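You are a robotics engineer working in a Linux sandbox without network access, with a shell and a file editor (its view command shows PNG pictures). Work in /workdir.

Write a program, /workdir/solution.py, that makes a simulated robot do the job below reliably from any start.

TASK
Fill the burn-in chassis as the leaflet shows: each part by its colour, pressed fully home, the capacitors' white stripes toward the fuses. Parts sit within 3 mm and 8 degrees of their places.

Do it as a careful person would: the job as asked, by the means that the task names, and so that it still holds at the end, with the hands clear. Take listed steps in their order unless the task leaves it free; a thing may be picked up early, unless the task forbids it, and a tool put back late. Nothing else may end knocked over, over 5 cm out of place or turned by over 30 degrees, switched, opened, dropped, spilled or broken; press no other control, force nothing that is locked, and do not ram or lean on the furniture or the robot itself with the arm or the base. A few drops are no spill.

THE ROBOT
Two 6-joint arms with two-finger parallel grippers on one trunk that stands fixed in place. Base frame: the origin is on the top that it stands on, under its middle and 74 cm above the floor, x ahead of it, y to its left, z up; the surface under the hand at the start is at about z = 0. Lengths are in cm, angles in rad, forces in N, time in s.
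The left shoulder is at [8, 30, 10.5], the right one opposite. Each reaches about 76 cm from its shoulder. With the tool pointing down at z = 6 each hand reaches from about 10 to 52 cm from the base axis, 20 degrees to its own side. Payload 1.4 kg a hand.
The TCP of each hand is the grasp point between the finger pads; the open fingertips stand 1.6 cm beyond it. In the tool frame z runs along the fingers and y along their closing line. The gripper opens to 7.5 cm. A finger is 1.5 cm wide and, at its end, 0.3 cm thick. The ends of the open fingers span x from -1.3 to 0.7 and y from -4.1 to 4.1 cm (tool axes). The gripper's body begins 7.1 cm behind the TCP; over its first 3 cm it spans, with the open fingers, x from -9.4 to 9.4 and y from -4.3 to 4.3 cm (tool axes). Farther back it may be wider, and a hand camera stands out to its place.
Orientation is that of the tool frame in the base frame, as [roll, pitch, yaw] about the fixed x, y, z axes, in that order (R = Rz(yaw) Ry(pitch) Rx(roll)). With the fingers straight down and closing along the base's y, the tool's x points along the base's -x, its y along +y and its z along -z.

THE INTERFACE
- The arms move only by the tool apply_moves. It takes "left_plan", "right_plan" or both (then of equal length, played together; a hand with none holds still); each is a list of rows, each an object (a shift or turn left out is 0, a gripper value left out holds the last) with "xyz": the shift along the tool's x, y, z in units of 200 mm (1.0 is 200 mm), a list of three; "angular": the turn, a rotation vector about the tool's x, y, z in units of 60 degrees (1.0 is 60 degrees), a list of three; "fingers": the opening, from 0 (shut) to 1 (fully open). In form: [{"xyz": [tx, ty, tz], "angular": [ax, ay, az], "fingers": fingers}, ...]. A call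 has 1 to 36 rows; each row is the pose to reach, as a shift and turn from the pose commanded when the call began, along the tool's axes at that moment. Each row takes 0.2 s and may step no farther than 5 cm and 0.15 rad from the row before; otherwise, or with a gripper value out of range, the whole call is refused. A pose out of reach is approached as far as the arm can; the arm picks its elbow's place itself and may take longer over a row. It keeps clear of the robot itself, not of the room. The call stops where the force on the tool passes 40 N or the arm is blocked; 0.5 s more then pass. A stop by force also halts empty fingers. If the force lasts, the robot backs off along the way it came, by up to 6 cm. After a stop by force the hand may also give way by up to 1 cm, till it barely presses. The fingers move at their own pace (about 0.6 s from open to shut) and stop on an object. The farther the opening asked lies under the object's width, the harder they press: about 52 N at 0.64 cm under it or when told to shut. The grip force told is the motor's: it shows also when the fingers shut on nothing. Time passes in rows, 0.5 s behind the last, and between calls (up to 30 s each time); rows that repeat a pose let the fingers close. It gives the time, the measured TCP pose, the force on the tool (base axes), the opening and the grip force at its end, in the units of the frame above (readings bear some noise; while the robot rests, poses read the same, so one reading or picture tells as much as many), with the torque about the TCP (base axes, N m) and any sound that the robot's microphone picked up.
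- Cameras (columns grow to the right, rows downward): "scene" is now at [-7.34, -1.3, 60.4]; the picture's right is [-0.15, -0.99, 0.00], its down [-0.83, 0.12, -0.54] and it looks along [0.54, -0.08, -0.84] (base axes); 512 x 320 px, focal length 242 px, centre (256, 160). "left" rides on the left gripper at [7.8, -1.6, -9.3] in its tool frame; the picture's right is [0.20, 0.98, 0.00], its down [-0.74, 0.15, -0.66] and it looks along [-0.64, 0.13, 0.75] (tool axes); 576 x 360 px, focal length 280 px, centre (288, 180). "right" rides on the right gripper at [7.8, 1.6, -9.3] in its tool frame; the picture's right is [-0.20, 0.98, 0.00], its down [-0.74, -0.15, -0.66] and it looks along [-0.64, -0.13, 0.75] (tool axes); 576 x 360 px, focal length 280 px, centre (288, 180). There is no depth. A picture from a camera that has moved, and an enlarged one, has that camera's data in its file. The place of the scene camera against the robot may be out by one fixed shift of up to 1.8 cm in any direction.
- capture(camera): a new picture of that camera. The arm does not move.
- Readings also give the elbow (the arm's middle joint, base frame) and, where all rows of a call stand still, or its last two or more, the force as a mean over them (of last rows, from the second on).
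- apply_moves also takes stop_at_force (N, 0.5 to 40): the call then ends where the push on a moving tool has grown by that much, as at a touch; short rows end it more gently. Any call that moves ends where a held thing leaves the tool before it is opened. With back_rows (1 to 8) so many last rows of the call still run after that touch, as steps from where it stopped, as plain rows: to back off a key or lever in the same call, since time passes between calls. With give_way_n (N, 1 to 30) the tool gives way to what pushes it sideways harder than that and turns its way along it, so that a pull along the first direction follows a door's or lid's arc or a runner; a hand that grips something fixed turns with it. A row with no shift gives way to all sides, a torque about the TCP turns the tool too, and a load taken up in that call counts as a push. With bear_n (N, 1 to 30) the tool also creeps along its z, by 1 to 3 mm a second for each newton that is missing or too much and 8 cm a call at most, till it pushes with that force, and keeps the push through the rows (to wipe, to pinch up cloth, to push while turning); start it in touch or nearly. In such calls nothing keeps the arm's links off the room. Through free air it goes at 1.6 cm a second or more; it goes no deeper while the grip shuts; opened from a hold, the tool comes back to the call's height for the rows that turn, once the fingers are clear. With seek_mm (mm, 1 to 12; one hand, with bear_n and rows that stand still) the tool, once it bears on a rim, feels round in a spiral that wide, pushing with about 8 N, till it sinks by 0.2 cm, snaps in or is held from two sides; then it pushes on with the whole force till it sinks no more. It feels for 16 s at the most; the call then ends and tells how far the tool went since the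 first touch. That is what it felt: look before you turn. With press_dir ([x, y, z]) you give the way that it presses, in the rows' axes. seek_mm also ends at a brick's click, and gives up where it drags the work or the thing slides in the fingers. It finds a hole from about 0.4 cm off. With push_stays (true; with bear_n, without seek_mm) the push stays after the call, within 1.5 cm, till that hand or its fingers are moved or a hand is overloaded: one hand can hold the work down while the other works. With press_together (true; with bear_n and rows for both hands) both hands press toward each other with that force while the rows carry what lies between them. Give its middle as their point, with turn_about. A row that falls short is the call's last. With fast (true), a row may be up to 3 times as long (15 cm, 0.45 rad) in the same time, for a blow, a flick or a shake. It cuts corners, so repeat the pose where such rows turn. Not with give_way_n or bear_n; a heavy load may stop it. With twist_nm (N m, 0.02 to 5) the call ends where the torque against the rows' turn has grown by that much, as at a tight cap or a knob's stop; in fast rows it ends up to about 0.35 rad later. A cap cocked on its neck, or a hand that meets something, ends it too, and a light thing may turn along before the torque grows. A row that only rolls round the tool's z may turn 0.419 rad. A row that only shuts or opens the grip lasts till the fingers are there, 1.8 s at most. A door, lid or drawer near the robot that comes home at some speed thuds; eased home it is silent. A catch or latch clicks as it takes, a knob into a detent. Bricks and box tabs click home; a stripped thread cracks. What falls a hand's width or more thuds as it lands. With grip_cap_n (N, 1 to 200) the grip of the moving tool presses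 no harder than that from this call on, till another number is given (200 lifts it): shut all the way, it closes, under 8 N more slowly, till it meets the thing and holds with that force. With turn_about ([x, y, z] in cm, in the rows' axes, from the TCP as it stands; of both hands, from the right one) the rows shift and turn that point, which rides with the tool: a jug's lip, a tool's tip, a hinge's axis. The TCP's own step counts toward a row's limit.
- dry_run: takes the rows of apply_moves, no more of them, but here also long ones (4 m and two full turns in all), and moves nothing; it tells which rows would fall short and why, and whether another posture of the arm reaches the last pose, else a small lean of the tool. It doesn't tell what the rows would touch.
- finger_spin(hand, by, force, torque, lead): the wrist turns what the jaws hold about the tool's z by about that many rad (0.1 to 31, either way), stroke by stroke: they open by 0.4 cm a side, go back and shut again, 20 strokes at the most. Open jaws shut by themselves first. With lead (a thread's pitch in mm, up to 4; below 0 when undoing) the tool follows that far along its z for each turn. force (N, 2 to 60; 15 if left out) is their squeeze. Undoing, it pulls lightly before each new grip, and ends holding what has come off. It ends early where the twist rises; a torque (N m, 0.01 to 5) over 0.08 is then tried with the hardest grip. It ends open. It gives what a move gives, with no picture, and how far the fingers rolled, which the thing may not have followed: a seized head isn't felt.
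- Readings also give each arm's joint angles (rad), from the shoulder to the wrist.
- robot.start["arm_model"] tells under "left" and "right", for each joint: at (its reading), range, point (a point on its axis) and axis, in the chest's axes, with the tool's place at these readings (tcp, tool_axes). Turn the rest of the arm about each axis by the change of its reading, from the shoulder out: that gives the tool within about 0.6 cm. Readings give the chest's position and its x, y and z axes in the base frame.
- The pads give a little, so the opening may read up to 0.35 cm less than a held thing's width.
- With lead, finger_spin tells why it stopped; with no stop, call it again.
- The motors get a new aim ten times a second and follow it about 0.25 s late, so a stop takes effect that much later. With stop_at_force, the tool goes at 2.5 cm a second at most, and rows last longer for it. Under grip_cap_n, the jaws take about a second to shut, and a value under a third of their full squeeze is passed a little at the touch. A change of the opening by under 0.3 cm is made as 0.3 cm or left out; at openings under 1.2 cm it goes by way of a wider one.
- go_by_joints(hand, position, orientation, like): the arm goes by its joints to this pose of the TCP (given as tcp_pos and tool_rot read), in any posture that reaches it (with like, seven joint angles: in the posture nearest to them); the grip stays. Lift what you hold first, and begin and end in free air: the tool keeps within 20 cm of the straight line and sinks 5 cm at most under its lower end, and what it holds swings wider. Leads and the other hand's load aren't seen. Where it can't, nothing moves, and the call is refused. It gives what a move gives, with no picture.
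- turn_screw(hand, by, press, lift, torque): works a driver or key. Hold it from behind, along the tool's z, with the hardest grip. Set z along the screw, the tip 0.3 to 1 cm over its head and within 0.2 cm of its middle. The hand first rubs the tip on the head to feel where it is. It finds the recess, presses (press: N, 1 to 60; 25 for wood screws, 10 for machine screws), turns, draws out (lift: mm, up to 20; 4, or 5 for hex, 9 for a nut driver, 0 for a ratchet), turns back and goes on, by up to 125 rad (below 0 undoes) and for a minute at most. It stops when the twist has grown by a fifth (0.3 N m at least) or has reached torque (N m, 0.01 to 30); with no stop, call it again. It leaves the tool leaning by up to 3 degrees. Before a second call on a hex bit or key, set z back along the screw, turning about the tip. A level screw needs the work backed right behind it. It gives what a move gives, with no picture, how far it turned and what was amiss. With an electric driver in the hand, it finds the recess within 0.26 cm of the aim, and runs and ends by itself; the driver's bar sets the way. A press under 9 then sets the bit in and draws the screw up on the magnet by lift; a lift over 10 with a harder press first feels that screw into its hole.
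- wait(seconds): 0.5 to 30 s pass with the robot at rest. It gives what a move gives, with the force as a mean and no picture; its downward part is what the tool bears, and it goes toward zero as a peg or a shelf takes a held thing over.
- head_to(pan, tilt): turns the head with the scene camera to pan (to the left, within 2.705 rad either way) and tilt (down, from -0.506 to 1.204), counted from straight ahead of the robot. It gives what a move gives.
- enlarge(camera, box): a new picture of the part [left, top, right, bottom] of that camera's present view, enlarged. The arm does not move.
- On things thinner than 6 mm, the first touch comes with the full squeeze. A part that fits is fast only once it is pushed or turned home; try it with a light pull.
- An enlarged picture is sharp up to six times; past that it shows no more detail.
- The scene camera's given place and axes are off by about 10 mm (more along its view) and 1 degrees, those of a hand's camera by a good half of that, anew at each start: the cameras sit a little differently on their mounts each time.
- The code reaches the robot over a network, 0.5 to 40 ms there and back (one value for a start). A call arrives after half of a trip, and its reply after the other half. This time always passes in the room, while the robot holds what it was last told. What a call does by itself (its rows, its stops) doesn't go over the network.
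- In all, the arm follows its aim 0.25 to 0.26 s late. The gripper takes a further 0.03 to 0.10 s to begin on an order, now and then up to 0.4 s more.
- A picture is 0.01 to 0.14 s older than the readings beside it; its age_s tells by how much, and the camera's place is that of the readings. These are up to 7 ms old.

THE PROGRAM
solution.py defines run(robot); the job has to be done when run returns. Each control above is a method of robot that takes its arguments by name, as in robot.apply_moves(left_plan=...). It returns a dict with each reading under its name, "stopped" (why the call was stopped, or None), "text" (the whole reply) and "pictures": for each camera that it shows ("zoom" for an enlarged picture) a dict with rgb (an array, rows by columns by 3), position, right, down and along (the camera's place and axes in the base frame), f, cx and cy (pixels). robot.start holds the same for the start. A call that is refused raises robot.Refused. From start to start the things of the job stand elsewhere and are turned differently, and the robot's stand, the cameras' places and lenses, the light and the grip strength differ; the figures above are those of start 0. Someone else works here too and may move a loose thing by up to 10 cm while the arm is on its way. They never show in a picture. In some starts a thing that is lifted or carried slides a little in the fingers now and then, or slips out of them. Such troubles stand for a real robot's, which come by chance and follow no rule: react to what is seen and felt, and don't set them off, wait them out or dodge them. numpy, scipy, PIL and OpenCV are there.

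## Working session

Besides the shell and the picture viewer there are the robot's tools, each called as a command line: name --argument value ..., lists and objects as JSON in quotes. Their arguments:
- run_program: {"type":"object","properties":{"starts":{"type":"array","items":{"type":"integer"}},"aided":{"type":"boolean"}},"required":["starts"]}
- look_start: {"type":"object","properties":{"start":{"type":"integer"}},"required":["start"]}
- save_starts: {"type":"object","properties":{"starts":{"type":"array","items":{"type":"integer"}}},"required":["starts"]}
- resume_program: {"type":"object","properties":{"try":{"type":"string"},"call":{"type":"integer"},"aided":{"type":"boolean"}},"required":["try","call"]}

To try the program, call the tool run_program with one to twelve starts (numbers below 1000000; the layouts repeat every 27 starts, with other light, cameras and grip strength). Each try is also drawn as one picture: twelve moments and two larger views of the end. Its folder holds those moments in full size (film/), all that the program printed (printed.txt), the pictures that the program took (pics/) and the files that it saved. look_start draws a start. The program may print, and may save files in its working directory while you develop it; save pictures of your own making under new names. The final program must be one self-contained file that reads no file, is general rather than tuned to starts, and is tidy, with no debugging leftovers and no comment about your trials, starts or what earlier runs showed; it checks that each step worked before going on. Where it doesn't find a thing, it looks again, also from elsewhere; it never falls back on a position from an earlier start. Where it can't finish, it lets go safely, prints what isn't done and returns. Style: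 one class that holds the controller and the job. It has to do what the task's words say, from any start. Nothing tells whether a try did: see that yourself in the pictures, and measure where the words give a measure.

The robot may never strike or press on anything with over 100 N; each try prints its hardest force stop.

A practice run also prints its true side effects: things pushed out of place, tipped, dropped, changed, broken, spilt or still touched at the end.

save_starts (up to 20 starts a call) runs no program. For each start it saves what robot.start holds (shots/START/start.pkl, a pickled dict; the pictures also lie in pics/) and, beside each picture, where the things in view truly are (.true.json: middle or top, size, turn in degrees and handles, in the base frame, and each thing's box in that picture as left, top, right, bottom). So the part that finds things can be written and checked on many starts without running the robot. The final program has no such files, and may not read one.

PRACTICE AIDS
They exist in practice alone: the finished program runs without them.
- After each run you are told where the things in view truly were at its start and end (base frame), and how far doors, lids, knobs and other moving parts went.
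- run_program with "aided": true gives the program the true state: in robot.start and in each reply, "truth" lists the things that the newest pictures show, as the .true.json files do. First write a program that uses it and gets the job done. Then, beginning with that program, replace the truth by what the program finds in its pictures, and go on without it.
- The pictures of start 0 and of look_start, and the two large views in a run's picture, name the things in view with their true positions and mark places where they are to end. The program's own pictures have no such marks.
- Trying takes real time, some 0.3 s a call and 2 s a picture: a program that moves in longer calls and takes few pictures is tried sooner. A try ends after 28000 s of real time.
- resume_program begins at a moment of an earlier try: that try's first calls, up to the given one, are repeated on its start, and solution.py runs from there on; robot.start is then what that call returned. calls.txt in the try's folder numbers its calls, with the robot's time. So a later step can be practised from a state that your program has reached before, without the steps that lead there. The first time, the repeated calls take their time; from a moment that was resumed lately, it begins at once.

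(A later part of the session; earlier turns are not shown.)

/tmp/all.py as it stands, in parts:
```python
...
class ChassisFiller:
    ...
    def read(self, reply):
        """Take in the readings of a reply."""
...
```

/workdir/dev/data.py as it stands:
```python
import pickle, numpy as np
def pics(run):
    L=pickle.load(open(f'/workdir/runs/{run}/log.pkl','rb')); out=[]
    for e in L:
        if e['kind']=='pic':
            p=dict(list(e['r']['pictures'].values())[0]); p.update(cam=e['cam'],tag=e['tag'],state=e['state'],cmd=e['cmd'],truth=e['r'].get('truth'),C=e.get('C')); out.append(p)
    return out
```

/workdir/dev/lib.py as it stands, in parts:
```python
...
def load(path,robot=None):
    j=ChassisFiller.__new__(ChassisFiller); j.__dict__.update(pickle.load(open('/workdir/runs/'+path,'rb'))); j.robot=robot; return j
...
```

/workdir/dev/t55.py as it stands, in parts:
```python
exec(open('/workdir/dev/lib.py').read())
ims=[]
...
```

```bash
cd /workdir && cat src/60_plan.py src/40_plan.py
```

```text
    # ------------------------------------------------------------ planning

    def blindness(self, arm, tools):
        """The cost of having few sockets in the hand camera's picture at each of these poses."""
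        local = carry(invert(tools @ arm.mount) @ self.chassis, SOCKET_SPOTS)
        field = 0.9 * np.array([arm.lens["cx"], arm.lens["cy"]]) / arm.lens["f"]
        return ramp((abs(local[..., :2]) < local[..., 2:] * field).all(-1).sum(-1), 6, 2) ** 2

    def seating_costs(self, arm, part, grips, socket):
        """How hard it is to seat the part with each of the grips."""
        shape, tools = part.shape, self.home(socket) @ invert(grips)
        lift = shift((KINDS[shape.name].pin + HOVER + 0.3) * EZ)
        margins = np.minimum(self.solve(arm, tools)[1], self.solve(arm, lift @ tools)[1])
        lean = np.arccos(grips[:, 2, 2].clip(-1, 1))
        costs = np.full(len(grips), NEVER)
        fine = np.flatnonzero((margins > 0.02) & (lean < 0.85))
        if len(fine):
            grips, tools, bodies = grips[fine], tools[fine], self.things(part)
            room = finger_room(shape, grips, tools, bodies, opened=0.35)
            bulk = distance(bodies, carry(tools, bulk_points([arm.side]))).min(-1)
            tips = carry(invert(grips), [TIP * EZ, (TIP - 1) * EZ - 0.4 * EX])
            slant = np.arccos(np.sum(unit(grips[:, :3, 3] - arm.mount[:3, 3]) * grips[:, :3, 2], 1))
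            hidden = hidden_share(self.fittings(part), (tools @ arm.mount)[:, :3, 3],
                                  carry(self.home(socket), drum(1.2, (0, shape.half[2]), 4)) + 0.6 * EZ)
            costs[fine] = (ramp(slant, 0.7, 0.25) ** 2 + 0.6 * lean[fine] ** 2 + self.blindness(arm, lift @ tools)
                           + 2 * ramp(margins[fine], 0.15, 0.04) ** 2 + 2.5 * hidden
                           + 1.5 * ramp(room, 0.6, 0.15) ** 3 + 0.5 * ramp(bulk, 2, 0.7)
                           + ramp(length(tips[..., :2].mean(1)), 0.4, 1.4) + grip_costs(shape, grips)
                           + NEVER * ((room < 0.1) | (bulk < 0.7) | (slant < 0.22)))
        return costs

    def plan_press(self, arm, socket):
        """The best pose in which the shut fingertips stand on the part in the socket, and their lowest point."""
        part = self.placed[socket]
        yaw, lean = grid(spread(np.pi, 0.25), np.linspace(-0.6, 0.6, 9)).T
        spins = np.r_[[self.tool(arm)[:3, :3]], about(EZ, yaw) @ about(EY, lean) @ DOWN]
        points = np.outer(np.interp(spins[:, 2, 0], (-0.1, 0.1), FINGER[0, 2:0:-1]), EX) + TIP * EZ
        tools = rigid(spins, self.home(socket)[:3, 3] + part.shape.half[2] * EZ) @ shift(-points)
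        raised = shift((KINDS[part.shape.name].pin + 0.4) * EZ) @ tools
        angles, margins = self.solve(arm, np.array([tools, raised]))
        room = self.headroom(arm, angles[0], self.things(part) + self.frame(arm), 0)
        alike = abs(spins[:, :2, 0] @ unit(part.view.pose[:2, 2]))  # as the side that it was last seen from
        costs = (3 * (1 + spins[:, 2, 2]) + 0.4 * length(angles[1] - arm.angles) + self.blindness(arm, raised)
                 + ramp(margins.min(0), 0.15, 0.02) ** 2 + ramp(room, 1.2, 0.3) ** 2
                 + min(part.tries, 1) * (2 * alike ** 2 + 0.3 * self.rng.random(len(tools)))
                 + NEVER * ((margins.min(0) < 0.02) | (room < 0.3)))
        best = costs.argmin()
        return Record(cost=costs[best], arm=arm, grip=invert(tools[best]) @ self.home(socket), point=points[best],
                      raised=angles[1, best])

    def meeting_merits(self, arm, grip, meetings):
        """How well the arm, with this grip, holds the part at each of the poses and backs off from it."""
        tools = meetings @ invert(grip)
        angles, margins = self.solve(arm, tools)
        fine = (margins > 0) & (carry(tools, OUTPOSTS)[..., 2].min(-1) > 7.5)
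        merits = np.full(len(tools), -1, np.float32)
        if fine.any():
            backed = self.solve(arm, tools[fine] @ shift(-BACK_OFF * EZ))[1]
            merits[fine] = np.min([margins[fine], backed + 0.05, 1.45 - angles[fine, 2]], 0).clip(max=0.3)
        return merits

    def passing_costs(self, arm, shape, grips):
        """The cost of passing the part from this arm, at each of the grips, to each grip of the other."""
        table = self.passing_table(shape)
        room = hand_room(shape, grips, table.grips)
        reach = np.zeros(room.shape)
        for i, grip in enumerate(grips):
            merits = self.meeting_merits(arm, grip, self.meetings)
            clear, useful = np.flatnonzero(room[i] > 0.15), merits > 0.05
            both = np.minimum(table.merits[self.other(arm).name][clear][:, useful], merits[useful])
            reach[i, clear] = both.max(1, initial=0)
        return (1 + 1.5 * ramp(room, 0.7, 0.15) ** 2 + 0.8 * ramp(reach, 0.3, 0.08) ** 2
                + 0.5 * grip_costs(shape, table.grips) + NEVER * (reach < 0.08))

    def passing_table(self, shape):
        """The grips for passing a kind of part, and what it costs to go from one to the next."""
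        if shape.name not in self.tables:
            grips = passing_grips(shape)
            merits = {arm.name: np.array([self.meeting_merits(arm, grip, self.meetings) for grip in grips])
                      for arm in self.arms}
            table = self.tables[shape.name] = Record(grips=grips, merits=merits)
            table.costs = {arm.name: self.passing_costs(arm, shape, grips) for arm in self.arms}
        return self.tables[shape.name]

    def direct_costs(self, arm, part, grips, socket):
        return np.array([self.seating_costs(arm, part, grips @ twin, socket) for twin in twins(part.shape)])

    def indirect_costs(self, arm, part, grips, socket):
        """The cost of getting the part home by way of each grip of the other hand."""
        table = self.passing_table(part.shape)
        left = direct = {each.name: self.direct_costs(each, part, table.grips, socket).min(0) for each in self.arms}
        for _ in range(2):
            onward = {each.name: (table.costs[each.name] + left[self.other(each).name]).min(1) for each in self.arms}
            left = {name: np.minimum(direct[name], onward[name]) for name in direct}
        return self.passing_costs(arm, part.shape, grips) + left[self.other(arm).name]

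    def visits(self, part):
        return sum(length(place - part.pose[:3, 3]) < 1.5 for place in self.visited)

    def approach_costs(self, arm, part, angles):
        """The cost of being at each of these angles to look at a loose part, with the other arm parked."""
        eyes = (self.tool(arm, angles) @ arm.mount)[:, :3, 3]
        hidden = hidden_share(self.things(part), eyes, carry(part.pose, corners((0, 0, 0), 0.6 * part.shape.half)))
        room = self.room_among(arm, angles, self.parked(self.other(arm)), 4)
        return 2 * ramp(hidden, 0.2, 0.8) + NEVER * (room < 3)

    def pick_options(self, arm, part):
        """The best ways for the arm to take hold of a loose part, with the slack of the open fingers."""
        shape, loose = part.shape, self.loose_bodies(part)
        walls = self.furniture() + self.fittings() + self.frame(arm)
        grips = pick_grips(shape)
        grips = grips[(part.pose @ invert(grips))[:, 2, 2] < -0.35]
        tools = part.pose @ invert(grips)
        angles, margins = self.solve(arm, np.array([tools, tools @ shift(-4.5 * EZ), shift(2 * EZ) @ tools]))
        keep = np.flatnonzero(margins.min(0) > 0.03)
        keep = keep[finger_room(shape, grips[keep], tools[keep], GROUND, 0.4) > -0.03]
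        if not len(keep):
            return None
        grips, tools, angles, margins = grips[keep], tools[keep], angles[:, keep], margins.min(0)[keep]
        slacks, risks = np.array([0.3, 0.5, 0.8]), []
        for slack in slacks:
            room = np.minimum(finger_room(shape, grips, tools, walls, slack), slack)
            crowd = finger_room(shape, grips, tools, loose, slack)
            grounded = finger_room(shape, grips, tools, GROUND, slack, 0.25) < -0.06
            risks.append(1.5 * ramp(room, 0.7, 0) ** 2 + 6 * np.maximum(-room, 0) + NEVER * (room < -0.3)
                         + 2 * ramp(crowd, 0.4, -0.6) ** 2 + grounded)
        bulk = distance(GROUND + walls + loose, carry(tools, bulk_points([arm.side]))).min(-1)
        folded = np.minimum(own_room(arm.chain, angles[0]), own_room(arm.chain, angles[1]))
        slacks, risks = slacks[np.argmin(risks, 0)], np.min(risks, 0) + grip_costs(shape, grips)
        costs = (risks + 0.6 * (1 + tools[:, 2, 2]) + 0.5 * ramp(margins, 0.15, 0.03) ** 2
                 + 0.6 * abs(tools[:, 2, 1]) + 0.5 * ramp(bulk, 2, 0.5) + NEVER * ((bulk < 0.5) | (folded < 0.5))
                 + self.approach_costs(arm, part, angles[1]))
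        chosen = []
        for i in np.argsort(costs)[:np.sum(costs < NEVER)]:
            if len(chosen) < 36 and all(abs(gap(tools[i], tools[chosen])) @ (1, 1, 0.2, 3, 3, 3) > 0.6):
                chosen.append(i)
        return chosen and Record(grips=grips[chosen], slacks=slacks[chosen], costs=costs[chosen], risks=risks[chosen])

    def plan_pick(self, arms, parts, socket, near=None):
        """The cheapest way to get one of the parts into the socket, starting near a pose if given."""
        best = Record(cost=NEVER)
        for arm, part in product(arms, parts):
            options = self.pick_options(arm, part)
            if not options:
                continue
            tools, tight = part.pose @ invert(options.grips), options.risks > TIGHT
            costs = options.costs + 3 * tight + self.visits(part) * self.rng.normal(0.7, 0.1, len(tools))
            if near is not None:
                costs = costs + 0.4 * ramp(length(gap(near, tools)[:, 3:]), 0.1, 0.7)
            onward = self.direct_costs(arm, part, options.grips, socket).min(0)
            if costs.min() + 1 < min(best.cost, (costs + onward).min()):
                onward = np.minimum(onward, self.indirect_costs(arm, part, options.grips, socket).min(1))
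                onward = onward.clip(max=RELAYING)
            i = np.argmin(costs + onward)
            if costs[i] + onward[i] < best.cost:
                opening = grip_widths(part.shape, options.grips[i]) + 2 * options.slacks[i]
                best = Record(cost=costs[i] + onward[i], step=self.pick, arm=arm, part=part, socket=socket,
                              tool=tools[i], grip=options.grips[i], opening=opening, tight=tight[i])
        return best if best.cost < NEVER else None

    def remoteness(self, arm, places):
        """How far each place on the table is outside the range in which the arm works well, from 0 to 1."""
        radius = length((carry(invert(arm.base), places) - arm.chain.points[0])[:, :2])
        return ramp(radius, 42, 54) + ramp(radius, 25, 15)

    def push_options(self, part):
        """The best few shifts that slide a loose part into the open, and their costs."""
        bodies = self.furniture() + self.fittings() + self.loose_bodies(part)
        points = carry(part.pose, np.r_[part.shape.probes, part.shape.tips])
        heading, reach = grid(spread(np.pi, 0.1), (2, 3.5, 5, 7, 9, 11.5, 14)).T
        ways = about(EZ, heading)[..., 0] * reach[:, None]
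        tracks, ends = points + ways[:, None, None] * np.linspace(0, 1, 12)[:, None, None], part.pose[:3, 3] + ways
        room, ground = distance(bodies, tracks, 1.5), distance(GROUND, tracks, 1.5)
        scraping = np.max([min(each[0, 0].min(), 0) - each.min((1, 2)) for each in (room, ground)], 0)
        brink = abs((abs(ends[:, :2] - BOARD.centre) - BOARD.half).max(1))
        rolling = length(np.cross(unit(ways), part.pose[:3, 2])) * (part.shape.name == "capacitor")
        askew = abs(np.sin(2 * (heading - np.arctan2(part.pose[1, 2], part.pose[0, 2]))))
        costs = (2.5 * ramp(room[:, -1].min(1), 1.4, 0) + 5 * ramp(room[:, -1], 1.4, 0).mean(1) + 0.06 * reach
                 + 4 * np.maximum(scraping, 0) + rolling ** 2 + 0.4 * ramp(askew, 0.2, 1) + 0.8 * ramp(brink, 3.5, 1.5)
                 + 6 * np.min([self.remoteness(arm, ends) for arm in self.arms], 0)
                 + NEVER * ((scraping > 0.25) | (room[0, 0].min() < -0.4) | (points[:, 2].min() > 1.5)))
        best = np.argsort(costs)[:min(np.sum(costs < NEVER), 60)]
        return zip(ways[best], costs[best])

    def push_stroke(self, arm, part, way, forked):
        """The best way for the arm to push a part so far, with its fingertips shut or, more steadily, apart."""
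        points = np.concatenate([body.points for body in part_bodies(part)])
        opening = forked * max(0.4 * np.ptp(points @ np.cross(EZ, unit(way))), 1.2)
        yaw, lean = grid(np.arange(0, 24, 12 if forked else 1) * np.pi / 12, (-0.5, -0.25, 0, 0.25, 0.5)).T
        behind = ((points - part.pose[:3, 3]) @ unit(way)).min() - 1.1
        start = (part.pose[:3, 3] + behind * unit(way)) * (1, 1, 0) + (points[:, 2].min() + 0.55) * EZ
        tools = rigid(about(EZ, yaw + np.arctan2(way[1], way[0])) @ about(EY, lean) @ DOWN, start) @ shift(-TIP * EZ)
        stops = np.r_[[5 * EZ], np.linspace(0, way + 0.6 * unit(way), 2 + int(length(way) / 2.5))]
        angles, margins = self.solve(arm, shift(stops)[:, None] @ tools)
        room = self.headroom(arm, np.concatenate(angles[1:]), self.things(part) + self.frame(arm), opening)
        room = np.minimum(room.reshape(-1, len(tools)).min(0),
                          distance(part_bodies(part), carry(tools, finger_points(opening))).min(1))
        costs = (lean ** 2 + 2 * ramp(room, 0.45, 0) ** 2 + self.approach_costs(arm, part, angles[0])
                 + (not forked) * 0.15 * length(way) + self.visits(part) * self.rng.normal(0.7, 0.2, len(tools))
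                 + NEVER * ((margins.min(0) < 0.05) | (room < 0.05) | (abs(angles[0] - angles[-1]).max(1) > 1)))
        return Record(cost=costs.min(), step=self.push, arm=arm, part=part, tool=tools[costs.argmin()],
                      way=stops[-1], opening=opening)

    def plan_push(self, arms, parts):
        """The best way to push one of the parts into the open."""
        best = Record(cost=NEVER)
        for part in parts:
            for (way, cost), arm, forked in product(self.push_options(part), arms, (True, False)):
                if cost + (not forked) * 0.15 * length(way) < best.cost:
                    plan = self.push_stroke(arm, part, way, forked)
                    plan.cost += cost
                    best = plan if plan.cost < best.cost else best
        return best if best.cost < NEVER else None

    def plan_rest(self, arm):
        """The pose of the tool that lays its part on the kit board, in the open and as flat as the grip allows."""
        part, bodies = arm.held, self.obstacles(arm)[len(GROUND):]
        extent = np.r_[np.subtract(BOARD.half, 3), 0]
        places = np.r_[BOARD.centre, BOARD_TOP] + self.rng.uniform(-1, 1, (6000, 3)) * extent
        places = places[distance(bodies, places + EZ) > 2.5]
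        yaw, lean = self.rng.uniform((-np.pi, -1), (np.pi, 1), (len(places), 2)).T
        spins = about(EZ, yaw) @ about(EY, lean) @ DOWN
        points = np.concatenate([finger_points(arm.width), OUTPOSTS] + [body.points for body in part_bodies(part)])
        tools = rigid(spins, places - spins @ part.pose[:3, 3] * (1, 1, 0))
        tools[:, 2, 3] += 0.1 - (spins[:, 2] @ points.T).min(1)
        angles, margins = self.solve(arm, np.array([tools, shift(3 * EZ) @ tools]))
        poses = tools @ part.pose
        rolling = abs(poses[:, 1, 2]) * (part.shape.name == "capacitor")  # toward the board's near edge
        room = self.headroom(arm, angles[0], bodies, arm.width + 1)
        costs = (2 * poses[:, 2, 3] + 0.03 * length(places) + 3 * ramp(room, 3, 0.8) ** 2 + rolling
                 + 3 * self.remoteness(arm, places) + NEVER * ((margins.min(0) < 0.05) | (room < 0.8)))
        if costs.min() >= NEVER:
            raise RuntimeError("there is no free place for the part")
        return tools[costs.argmin()]

    def arms_apart(self, arm, angles, others):
        """How far each arm's links stay from the other arm, at each pair of this arm's angles and the other's."""
        limbs, hands = [], []
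        for each, q in ((arm, angles), (self.other(arm), others)):
            tools = self.tool(each, q)
            limbs.append(self.limb_lines(each, tools).reshape(len(q), -1, 3))
            hands.append(carry(tools, OUTPOSTS))
        pairs = (limbs[0], limbs[1], 2 * LIMB), (limbs[0], hands[1], LIMB), (limbs[1], hands[0], LIMB)
        return np.min([length(a[:, None] - b[:, :, None]).min((1, 2)) - radius for a, b, radius in pairs], 0)

    def plan_meeting(self, giver, costs):
        """Where the hands meet for the cheapest pass: the giver's angles and the taker's grip."""
        taker, part = self.other(giver), giver.held
        table, bodies = self.passing_table(part.shape), self.things() + self.frame(giver)
        own = self.meeting_merits(giver, part.pose, self.meetings)

        def score(meetings):
            holding = self.solve(giver, meetings @ invert(part.pose))[0]
            room = [self.headroom(giver, holding, bodies, 4)]
            for back in (0, 7):
                taking = self.solve(taker, meetings @ invert(grip) @ shift(-back * EZ))[0]
                room += [self.headroom(taker, taking, bodies, 4), self.arms_apart(giver, holding, taking) - 0.7]
            merits = np.min([self.meeting_merits(giver, part.pose, meetings),
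                             self.meeting_merits(taker, grip, meetings), 0.06 * (np.min(room, 0) - 1)], 0)
            return merits + (merits > 0.06) * (1 - 0.01 * meetings[:, 2, 3] - 0.02 * length(holding - giver.angles))

        for i in np.argsort(costs)[:min(np.sum(costs < NEVER), 12)]:
            grip, merits = table.grips[i], np.minimum(own, table.merits[taker.name][i])
            seeds = self.meetings[np.argsort(-merits)[:min(np.sum(merits > 0), 100)]]
            best = climb(score, seeds, np.repeat((3, 0.25), 3), 6, self.rng)[:1]
            if score(best)[0] > 0.06:
                return self.solve(giver, best[0] @ invert(part.pose))[0], grip
        raise RuntimeError("the hands cannot meet")


# ---------------------------------------------------------------- grips: poses of a part in the tool frame

PAD = grid(np.arange(-2.6, 0.7, 0.15), [0], np.arange(TIP - 0.075, -0.7, -0.15))
PAD = PAD[PAD[:, 0] > np.interp(-PAD[:, 2], -FINGER[:, 0], FINGER[:, 1])]
FIRM_AREA = 0.55  # the least area of a pad on a part that is planned for
LEAST_AREA = 0.2  # and the least that will do
PAD_GIVE = 0.08  # by how much the opening reads less than a held part's width
HOVER = 0.6  # how high the pins are lined up over their holes
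# Where the pins are tried in turn, beside their holes as seen: along the pads, and from pad to pad.
FEELERS = [(0, 0), (0, 0), (0.13, 0), (-0.13, 0), (0, 0.1), (0, -0.1), (0.24, 0), (-0.24, 0)]
BACK_OFF = 4.5  # how far a hand draws back from a part that it has passed on
# The forces that the joints are asked for, their friction included: to get the pins into their
# holes, to push the part in while it is held, and to press on its top.
ENTERING_FORCES = (16, 26)
SEATING_FORCES = (21, 27, 33)
PRESSING_FORCES = (22, 36)
PATIENCE = 30  # setbacks after which a socket is given up
TIGHT = 1.3  # the risk from which a part is pushed into the open before it is picked up
RELAYING = 12.0  # the cost of laying a part down in the open to take it anew
NEVER = 99.0  # the cost of what cannot be done
GRASP_TOLERANCE = np.array([0.08, 0.08, 0.1, 0.03, 0.03, 0.03])
SEAT_TOLERANCE = np.array([0.02, 0.02, 0.12, 0.018, 0.018, 0.018])


def grip_set(shape, leans, rolls, spots, depths):
    """Grips with the fingertips so deep beyond a spot on the part's axis; angles in degrees."""
    lean, roll, spot, depth = grid(leans, rolls, spots, depths).T
    return (rigid(about(EY, np.radians(lean)), (TIP - depth)[:, None] * EZ)
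            @ rigid(about(EZ, np.radians(roll)), -spot[:, None] * shape.half[2] * EZ))


def pick_grips(shape):
    rolls = range(0, 360, 15 if shape.name == "capacitor" else 90)
    grips = grip_set(shape, range(0, 360, 15), rolls, (-0.45, 0, 0.45), (0, 0.15, 0.3, 0.5, 0.8))
    return grips[pad_areas(shape, grips) > FIRM_AREA]


def passing_grips(shape):
    """The grips with which a hand may take a part from the other."""
    rolls = range(0, 360, 30 if shape.name == "capacitor" else 90)
    grips = np.r_[grip_set(shape, (-36, -18, 0, 18, 36), rolls, [-1], (1.15, 1.7)),
                  grip_set(shape, (-150, 180, 150), rolls, [1], (1.15, 1.6)),
                  grip_set(shape, (-90, 90), rolls, [0.45], [0.5])]
    return grips[pad_areas(shape, grips) > FIRM_AREA]


def grip_widths(shape, grips):
    if shape.name == "capacitor":
        return np.full(grips.shape[:-2], 2 * shape.half[0])
    half = shape.half + 0.07 * (shape.name == "fuse") + KINDS[shape.name].pin / 2 * EZ
    return 2 * half[abs(grips[..., 1, :3]).argmax(-1)]


def pad_areas(shape, grips):
    """The area on which each pad holds the part."""
    points = abs(carry(invert(grips), PAD))
    held = (points < shape.half - 0.08).all(-1)
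    if shape.name == "capacitor":
        held &= length(points[..., :2]) < 0.45
    return held.sum(-1) * 0.15 ** 2


def grip_costs(shape, grips):
    """How unsure the grips are."""
    area = pad_areas(shape, grips)
    return 0.9 * ramp(area, 2.0, FIRM_AREA) ** 2 + 1.5 * ramp(area, FIRM_AREA, LEAST_AREA) + NEVER * (area < LEAST_AREA)


def entry(shape, grip):
    """How far the fingertips go past the nearest point of the part to get to the grip."""
    return TIP - carry(grip, np.r_[shape.body.points, shape.tips])[:, 2].min()


def twins(shape):
    """The turns that leave a part the same."""
    return np.array([np.eye(4)] if shape.name == "capacitor" else [np.eye(4), HALF_TURN])


def squared(shape, grips):
    """The grips as they are once both pads lie flat on the part."""
    across = grips[..., 1, :3] * (1, 1, 0) + 1e-9 * EX
    if shape.name != "capacitor":
        across = across * (abs(across) == abs(across).max(-1, keepdims=True))
    across = (grips[..., :3, :3] @ unit(across)[..., None])[..., 0]
    spin = unit(np.cross(across, EY)) * np.arccos(across[..., 1:2].clip(-1, 1))
    return nudge(grips, np.concatenate([-grips[..., :3, 3] * EY, spin], -1))


def finger_room(shape, grips, tools, bodies, slack=0.0, opened=0.0):
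    """How far the fingers, wider than the part by the slack on each side, are from the bodies."""
    widths, room = grip_widths(shape, grips), np.zeros(len(grips))
    for width in np.unique(widths):
        points = carry(tools[widths == width], finger_points(width + 2 * slack, opened))
        room[widths == width] = distance(bodies, points, 1.5).min(-1)
    return room


def hand_room(shape, grips, others):
    """How far a hand at each of the grips is from a second hand at each of the others."""
    def one_way(first, second):
        tools, widths = invert(second), grip_widths(shape, second)
        points = [carry(tool, np.r_[finger_points(width, 0.45), OUTPOSTS]) for tool, width in zip(tools, widths)]
        points, own = np.array(points), grip_widths(shape, first)
        hands = {width: hand_bodies(width, (-1, 1), 0.45) for width in np.unique(own)}
        return np.array([distance(hands[width], carry(grip, points), 1.0).min(-1) for grip, width in zip(first, own)])

    return np.minimum(one_way(grips, others), one_way(others, grips).T)


def fit_held(view, part, width, rng):
    """The grip on a part that best explains a view in the tool frame and the fingers' opening."""
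    shape = part.shape
    seen = witness(view, shape, part.colour, part.pose)

    def belief(grips, prior):
        steps = gap(prior, grips)
        return -0.12 * ramp(length(steps[..., 3:]), 0.08, 0.4) - 0.06 * ramp(length(steps[..., :3]), 0.2, 0.7)

    def fit_near(known):
        prior, scatter = squared(shape, known), np.array([0.3, 0, 0.3, 0.1, 0.15, 0.1])
        found = climb(lambda grips: rate(seen, squared(shape, grips)) + belief(grips, prior),
                      nudge(prior, rng.normal(size=(400, 6)) * scatter * 1.3), scatter / 1.5, 16, rng)
        fits = [refine_held(view, part, grip) for grip in [prior] + distinct(shape, squared(shape, found), 4)]
        for fit in fits:
            fit.score = rate(seen, fit.pose[None], True)[0] + 0.5 * (fit.share - 1) + belief(fit.pose, prior)
        best = max(fits, key=lambda fit: fit.score)
        if part.settled and best.score < fits[0].score + 0.2:  # glare changes more often than a grip does
            best.pose = fits[0].pose if fits[0].share > GOOD_SHARE else known
        return best

    fit = fit_near(part.pose)
    misfit = (grip_widths(shape, fit.pose @ shape.turns) - PAD_GIVE - width) / 0.2
    part.votes = part.votes + vote(seen, fit.pose) - 0.3 * np.minimum(misfit ** 2, 4)
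    if part.votes.max() > part.votes[0] + 0.03:
        best = shape.turns[part.votes.argmax()]
        part.votes = part.votes[abs(best @ shape.turns[:, None] - shape.turns).sum((2, 3)).argmin(1)]
        fit = fit_near(fit.pose @ best)
    fit.shown = tinted_share(view, part, fit.pose)
    return fit


def refine_held(view, part, grip):
    """Fit a held part's outline; it can slide and swing between the pads, and a round one can roll."""
    square = squared(part.shape, grip)
    frame = rigid(about(EY, np.arctan2(square[0, 2], square[2, 2])))
    slack = [0.3, 0.04, 0.3, 0.02, 0.1, 0.3 if part.shape.name == "capacitor" else 0.02]
    fit = refine([reframed(view, frame)], part.shape, part.colour, invert(frame) @ grip, slack,
                 (0.25, 0.2, 0.12, 0.08, 0.05), invert(frame) @ square)
    fit.pose = frame @ fit.pose
    return fit


def fit_offered(view, part, pose, rng):
    """The pose of a part that the other hand holds at about this pose; the view tells nothing of its distance."""
    sight = unit(pose[:3, 3] - view.pose[:3, 3])
    side = unit(np.cross(view.pose[:3, 1], sight))
    frame = rigid(np.c_[side, np.cross(sight, side), sight])
    view, pose, shape = reframed(view, frame), invert(frame) @ pose, part.shape
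    seen = witness(view, shape, part.colour, pose)
    scatter = np.array([0.25, 0.25, 0, 0.02, 0.02, 0.02])
    found = climb(lambda poses: rate(seen, poses) - 0.15 * length(poses[:, :3, 3] - pose[:3, 3]) ** 2,
                  nudge(pose, rng.normal(size=(300, 6)) * scatter), scatter / 2, 8, rng, 6)[0]
    fit = refine([view], shape, part.colour, found, [0.1, 0.1, 0.005, 0.02, 0.02, 0.02], (0.25, 0.15, 0.08, 0.05),
                 rigid(pose[:3, :3], found[:3, 3]))
    fit.votes, fit.pose = vote(seen, fit.pose), frame @ fit.pose
    return fit


def fit_seated(view, part, home):
    """The pose of a part that stands in its socket; None if it is not seen there, the right way round."""
    seen = witness(view, part.shape, part.colour, home)
    poses = shift(np.arange(0, KINDS[part.shape.name].pin + 0.2, 0.1)[:, None] * EZ) @ home
    fit = refine([view], part.shape, part.colour, poses[rate(seen, poses, True).argmax()],
                 [0.12, 0.12, 0.5, 0.06, 0.06, 0.05], (0.4, 0.3, 0.2, 0.12, 0.08, 0.05))
    right, turned = rate(seen, fit.pose @ [np.eye(4), HALF_TURN], True)
    standing = apart(part.shape, fit.pose, shift((fit.pose[2, 3] - home[2, 3]) * EZ) @ home) < 0.7
    return fit.pose if standing and fit.share > 0.35 and right > max(-0.25, turned - 0.06) else None


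def proudness(part):
    """How far the highest corner of a part's underside stands above its socket."""
    points = part.shape.body.points
    return carry(part.pose, points[points[:, 2] > 0])[:, 2].max() - SOCKET_TOP
```

```bash
cd /workdir && cat dev/x6.py dev/lib.py && cat > dev/t56.py <<'EOF'
exec(open('/workdir/dev/lib.py').read())
import pickle,re
D=pickle.load(open('/workdir/runs/048_start142/dry.pkl','rb'))
print(D.keys(), D['widths'])
from collections import Counter
c=Counter()
for name,path,text in D['log']:
    c[re.sub(r'[\d\.\-]+','N',re.sub(r'row [\d, ]+','row N',text))[:260]]+=1
for k,v in c.most_common(12): print(v,k)
EOF
python3 dev/t56.py
```

```text
def run(robot):
    j=make(robot); SPY.limit=2000
    def work():
        for arm in j.arms: j.anchor(arm)
        for arm in j.arms: j.park(arm)
        log=[]; rng=j.rng
        for arm in j.arms:
            n=40000
            T=rigid(Rotation.random(n,random_state=rng).as_matrix(),rng.uniform((8,-40,3),(34,40,20),(n,3)))
            T=T[(T[:,2,2]<0.3)]
            q,m=j.solve(arm,T); q=q[m>0.03]; T=T[m>0.03]
            ok=carry(T,OUTPOSTS)[...,2].min(1)>1; q,T=q[ok],T[ok]
            own=own_room(arm.chain,q); tr=distance([TRUNK],carry(T,OUTPOSTS),20).min(1)
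            sel=np.r_[np.flatnonzero((own<1.5)&(own>-6))[:110],np.flatnonzero((tr<6)&(own>1.5))[:110],np.flatnonzero((tr>8)&(own>2)&(abs(q[:,4])>0.6))[:60]]
            say(arm.name,len(q),len(sel))
            for g in q[sel]:
                mid=g.copy(); mid[1:3]=(-0.35,0.1); mid[3]=np.clip(mid[3],-2.0,0)
                path=np.r_[np.linspace(arm.aim,mid,15),np.linspace(mid,g,23)[1:]]
                poses=forward(arm.chain,path)[0]; steps=gap(np.eye(4),invert(poses[0])@poses[1:])
                plan=[{"xyz": (s[:3]/20).tolist(),"angular":(s[3:]*3/np.pi).tolist()} for s in steps]
                try: text=robot.dry_run(**{arm.name+'_plan':plan})['text']
                except robot.Refused as e: text='REFUSED '+str(e)
                log.append((arm.name,path[1:],text))
            pickle.dump(dict(log=log,chains={a.name:a.chain for a in j.arms},widths=[a.width for a in j.arms]),open('dry.pkl','wb'))
    guard(j,work)
import glob,sys,pickle,time
sys.path.insert(0,'/workdir/dev')
open('/tmp/all.py','w').write(''.join(open(_f).read() for _f in sorted(glob.glob('/workdir/src/*.py')))); exec(compile(open('/tmp/all.py').read(),'/tmp/all.py','exec'))
from data import pics
from mont import mont
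np.set_printoptions(suppress=True,linewidth=200,precision=2)
def overlay(view,shape,pose,img=None,col=(255,0,255),k=1):
    if img is None: img=cv2.resize((view.rgb[...,::-1]*255).clip(0,255).astype(np.uint8),None,fx=k,fy=k,interpolation=cv2.INTER_CUBIC)
    P,n=outline(view,shape,pose); uv,z=project(view,P)
    if len(uv):
        vis=z<lookup(view.depth,uv[None])[0]+.3
        for p,v in zip((uv+.5)*k-.5,vis): cv2.circle(img,tuple(int(x) for x in (p*8).round()),6,col if v else (120,120,120),-1,cv2.LINE_AA,3)
    if shape.name!='chassis':
        kd=KINDS[shape.name]
        for x,y,_,_ in kd.pins:
            a=(project(view,carry(pose,[[x,y,kd.half[2]],[x,y,kd.half[2]+kd.pin]]))[0]+.5)*k-.5; cv2.line(img,*[tuple(int(t) for t in (p*8).round()) for p in a],(0,255,0),1,cv2.LINE_AA,3)
    return img
def wire(view,bodies,img,k=1,col=(0,255,255)):
    for b in bodies:
        P=b.points; on=np.abs(P@b.planes[:,:3].T+b.planes[:,3])<2e-3
        for i in range(len(P)):
            for j in range(i):
                if (on[i]&on[j]).sum()>=2:
                    uv,z=project(view,P[[i,j]])
                    if z.min()>1: cv2.line(img,*[tuple(int(t) for t in ((p+.5)*k-.5).round().clip(-9999,9999)) for p in uv],col,1,cv2.LINE_AA)
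    return img
def readT(s,h): return rigid(Rotation.from_euler('xyz',s[h+'_tool_rot']).as_matrix(),s[h+'_tcp_pos'])
def bgr(p,k=1): return cv2.resize(p['rgb'][...,::-1].copy(),None,fx=k,fy=k,interpolation=cv2.INTER_CUBIC)
def load(path,robot=None):
    j=ChassisFiller.__new__(ChassisFiller); j.__dict__.update(pickle.load(open('/workdir/runs/'+path,'rb'))); j.robot=robot; return j
import json
from mont import picfile
def oldview(run,n,pose,gains):
    f=picfile(run,n); p=json.load(open(f[:-4]+'.json')); p['rgb']=cv2.imread(f)[...,::-1]
    if 'f' not in p: print(p.keys())
    return make_view(p,pose,gains)
def G(lean,roll,at): return rigid(about(EY,np.radians(lean))@about(EZ,np.radians(roll)),at)
def gd(g): return 'lean%4.0f roll%4.0f at %s'%(np.degrees(np.arctan2(g[0,2],g[2,2])),np.degrees(np.arctan2(g[1,0],g[1,1])),g[:3,3])
exec(open('/workdir/dev/store.py').read())
dict_keys(['log', 'chains', 'widths']) [7.5, 7.5]
327 every row is in reach
37 right hand would fall short: row N(row N: joint N at its end (N is at the shoulder); short by N cm and N rad; another posture of the arm reaches the last pose)
29 left hand would fall short: row N(row N: the arm would meet the robot's body; short by N cm and N rad; no clear posture reaches the last pose from here; it does with the tool turned by [N, N, N] rad about the base axes)
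28 right hand would fall short: row N(row N: the arm would meet the robot's body; short by N cm and N rad; no clear posture reaches the last pose from here; it does with the tool turned by [N, N, N] rad about the base axes)
25 left hand would fall short: row N(row N: the arm would meet the robot's body; short by N cm and N rad; no clear posture reaches the last pose from here)
20 right hand would fall short: row N(row N: the arm would meet the robot's body; short by N cm and N rad; no clear posture reaches the last pose from here)
12 right hand would fall short: row N(row N: the arm can't take that pose from this posture; short by N cm and N rad; another posture of the arm reaches the last pose)
9 right hand would fall short: row N(row N: the arm is stretched; short by N cm and N rad; another posture of the arm reaches the last pose)
8 left hand would fall short: row N(row N: the arm would meet the other arm; short by N cm and N rad; no clear posture reaches the last pose from here; it does with the tool turned by [N, N, N] rad about the base axes)
8 right hand would fall short: row N(row N: joint N at its end (N is at the shoulder); short by N cm and N rad; no clear posture reaches the last pose from here)
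7 left hand would fall short: row N(row N: the arm would meet the other arm; short by N cm and N rad; no clear posture reaches the last pose from here)
7 right hand would fall short: row N(row N: the arm would meet the other arm; short by N cm and N rad; no clear posture reaches the last pose from here; it does with the tool turned by [N, N, N] rad about the base axes)
```

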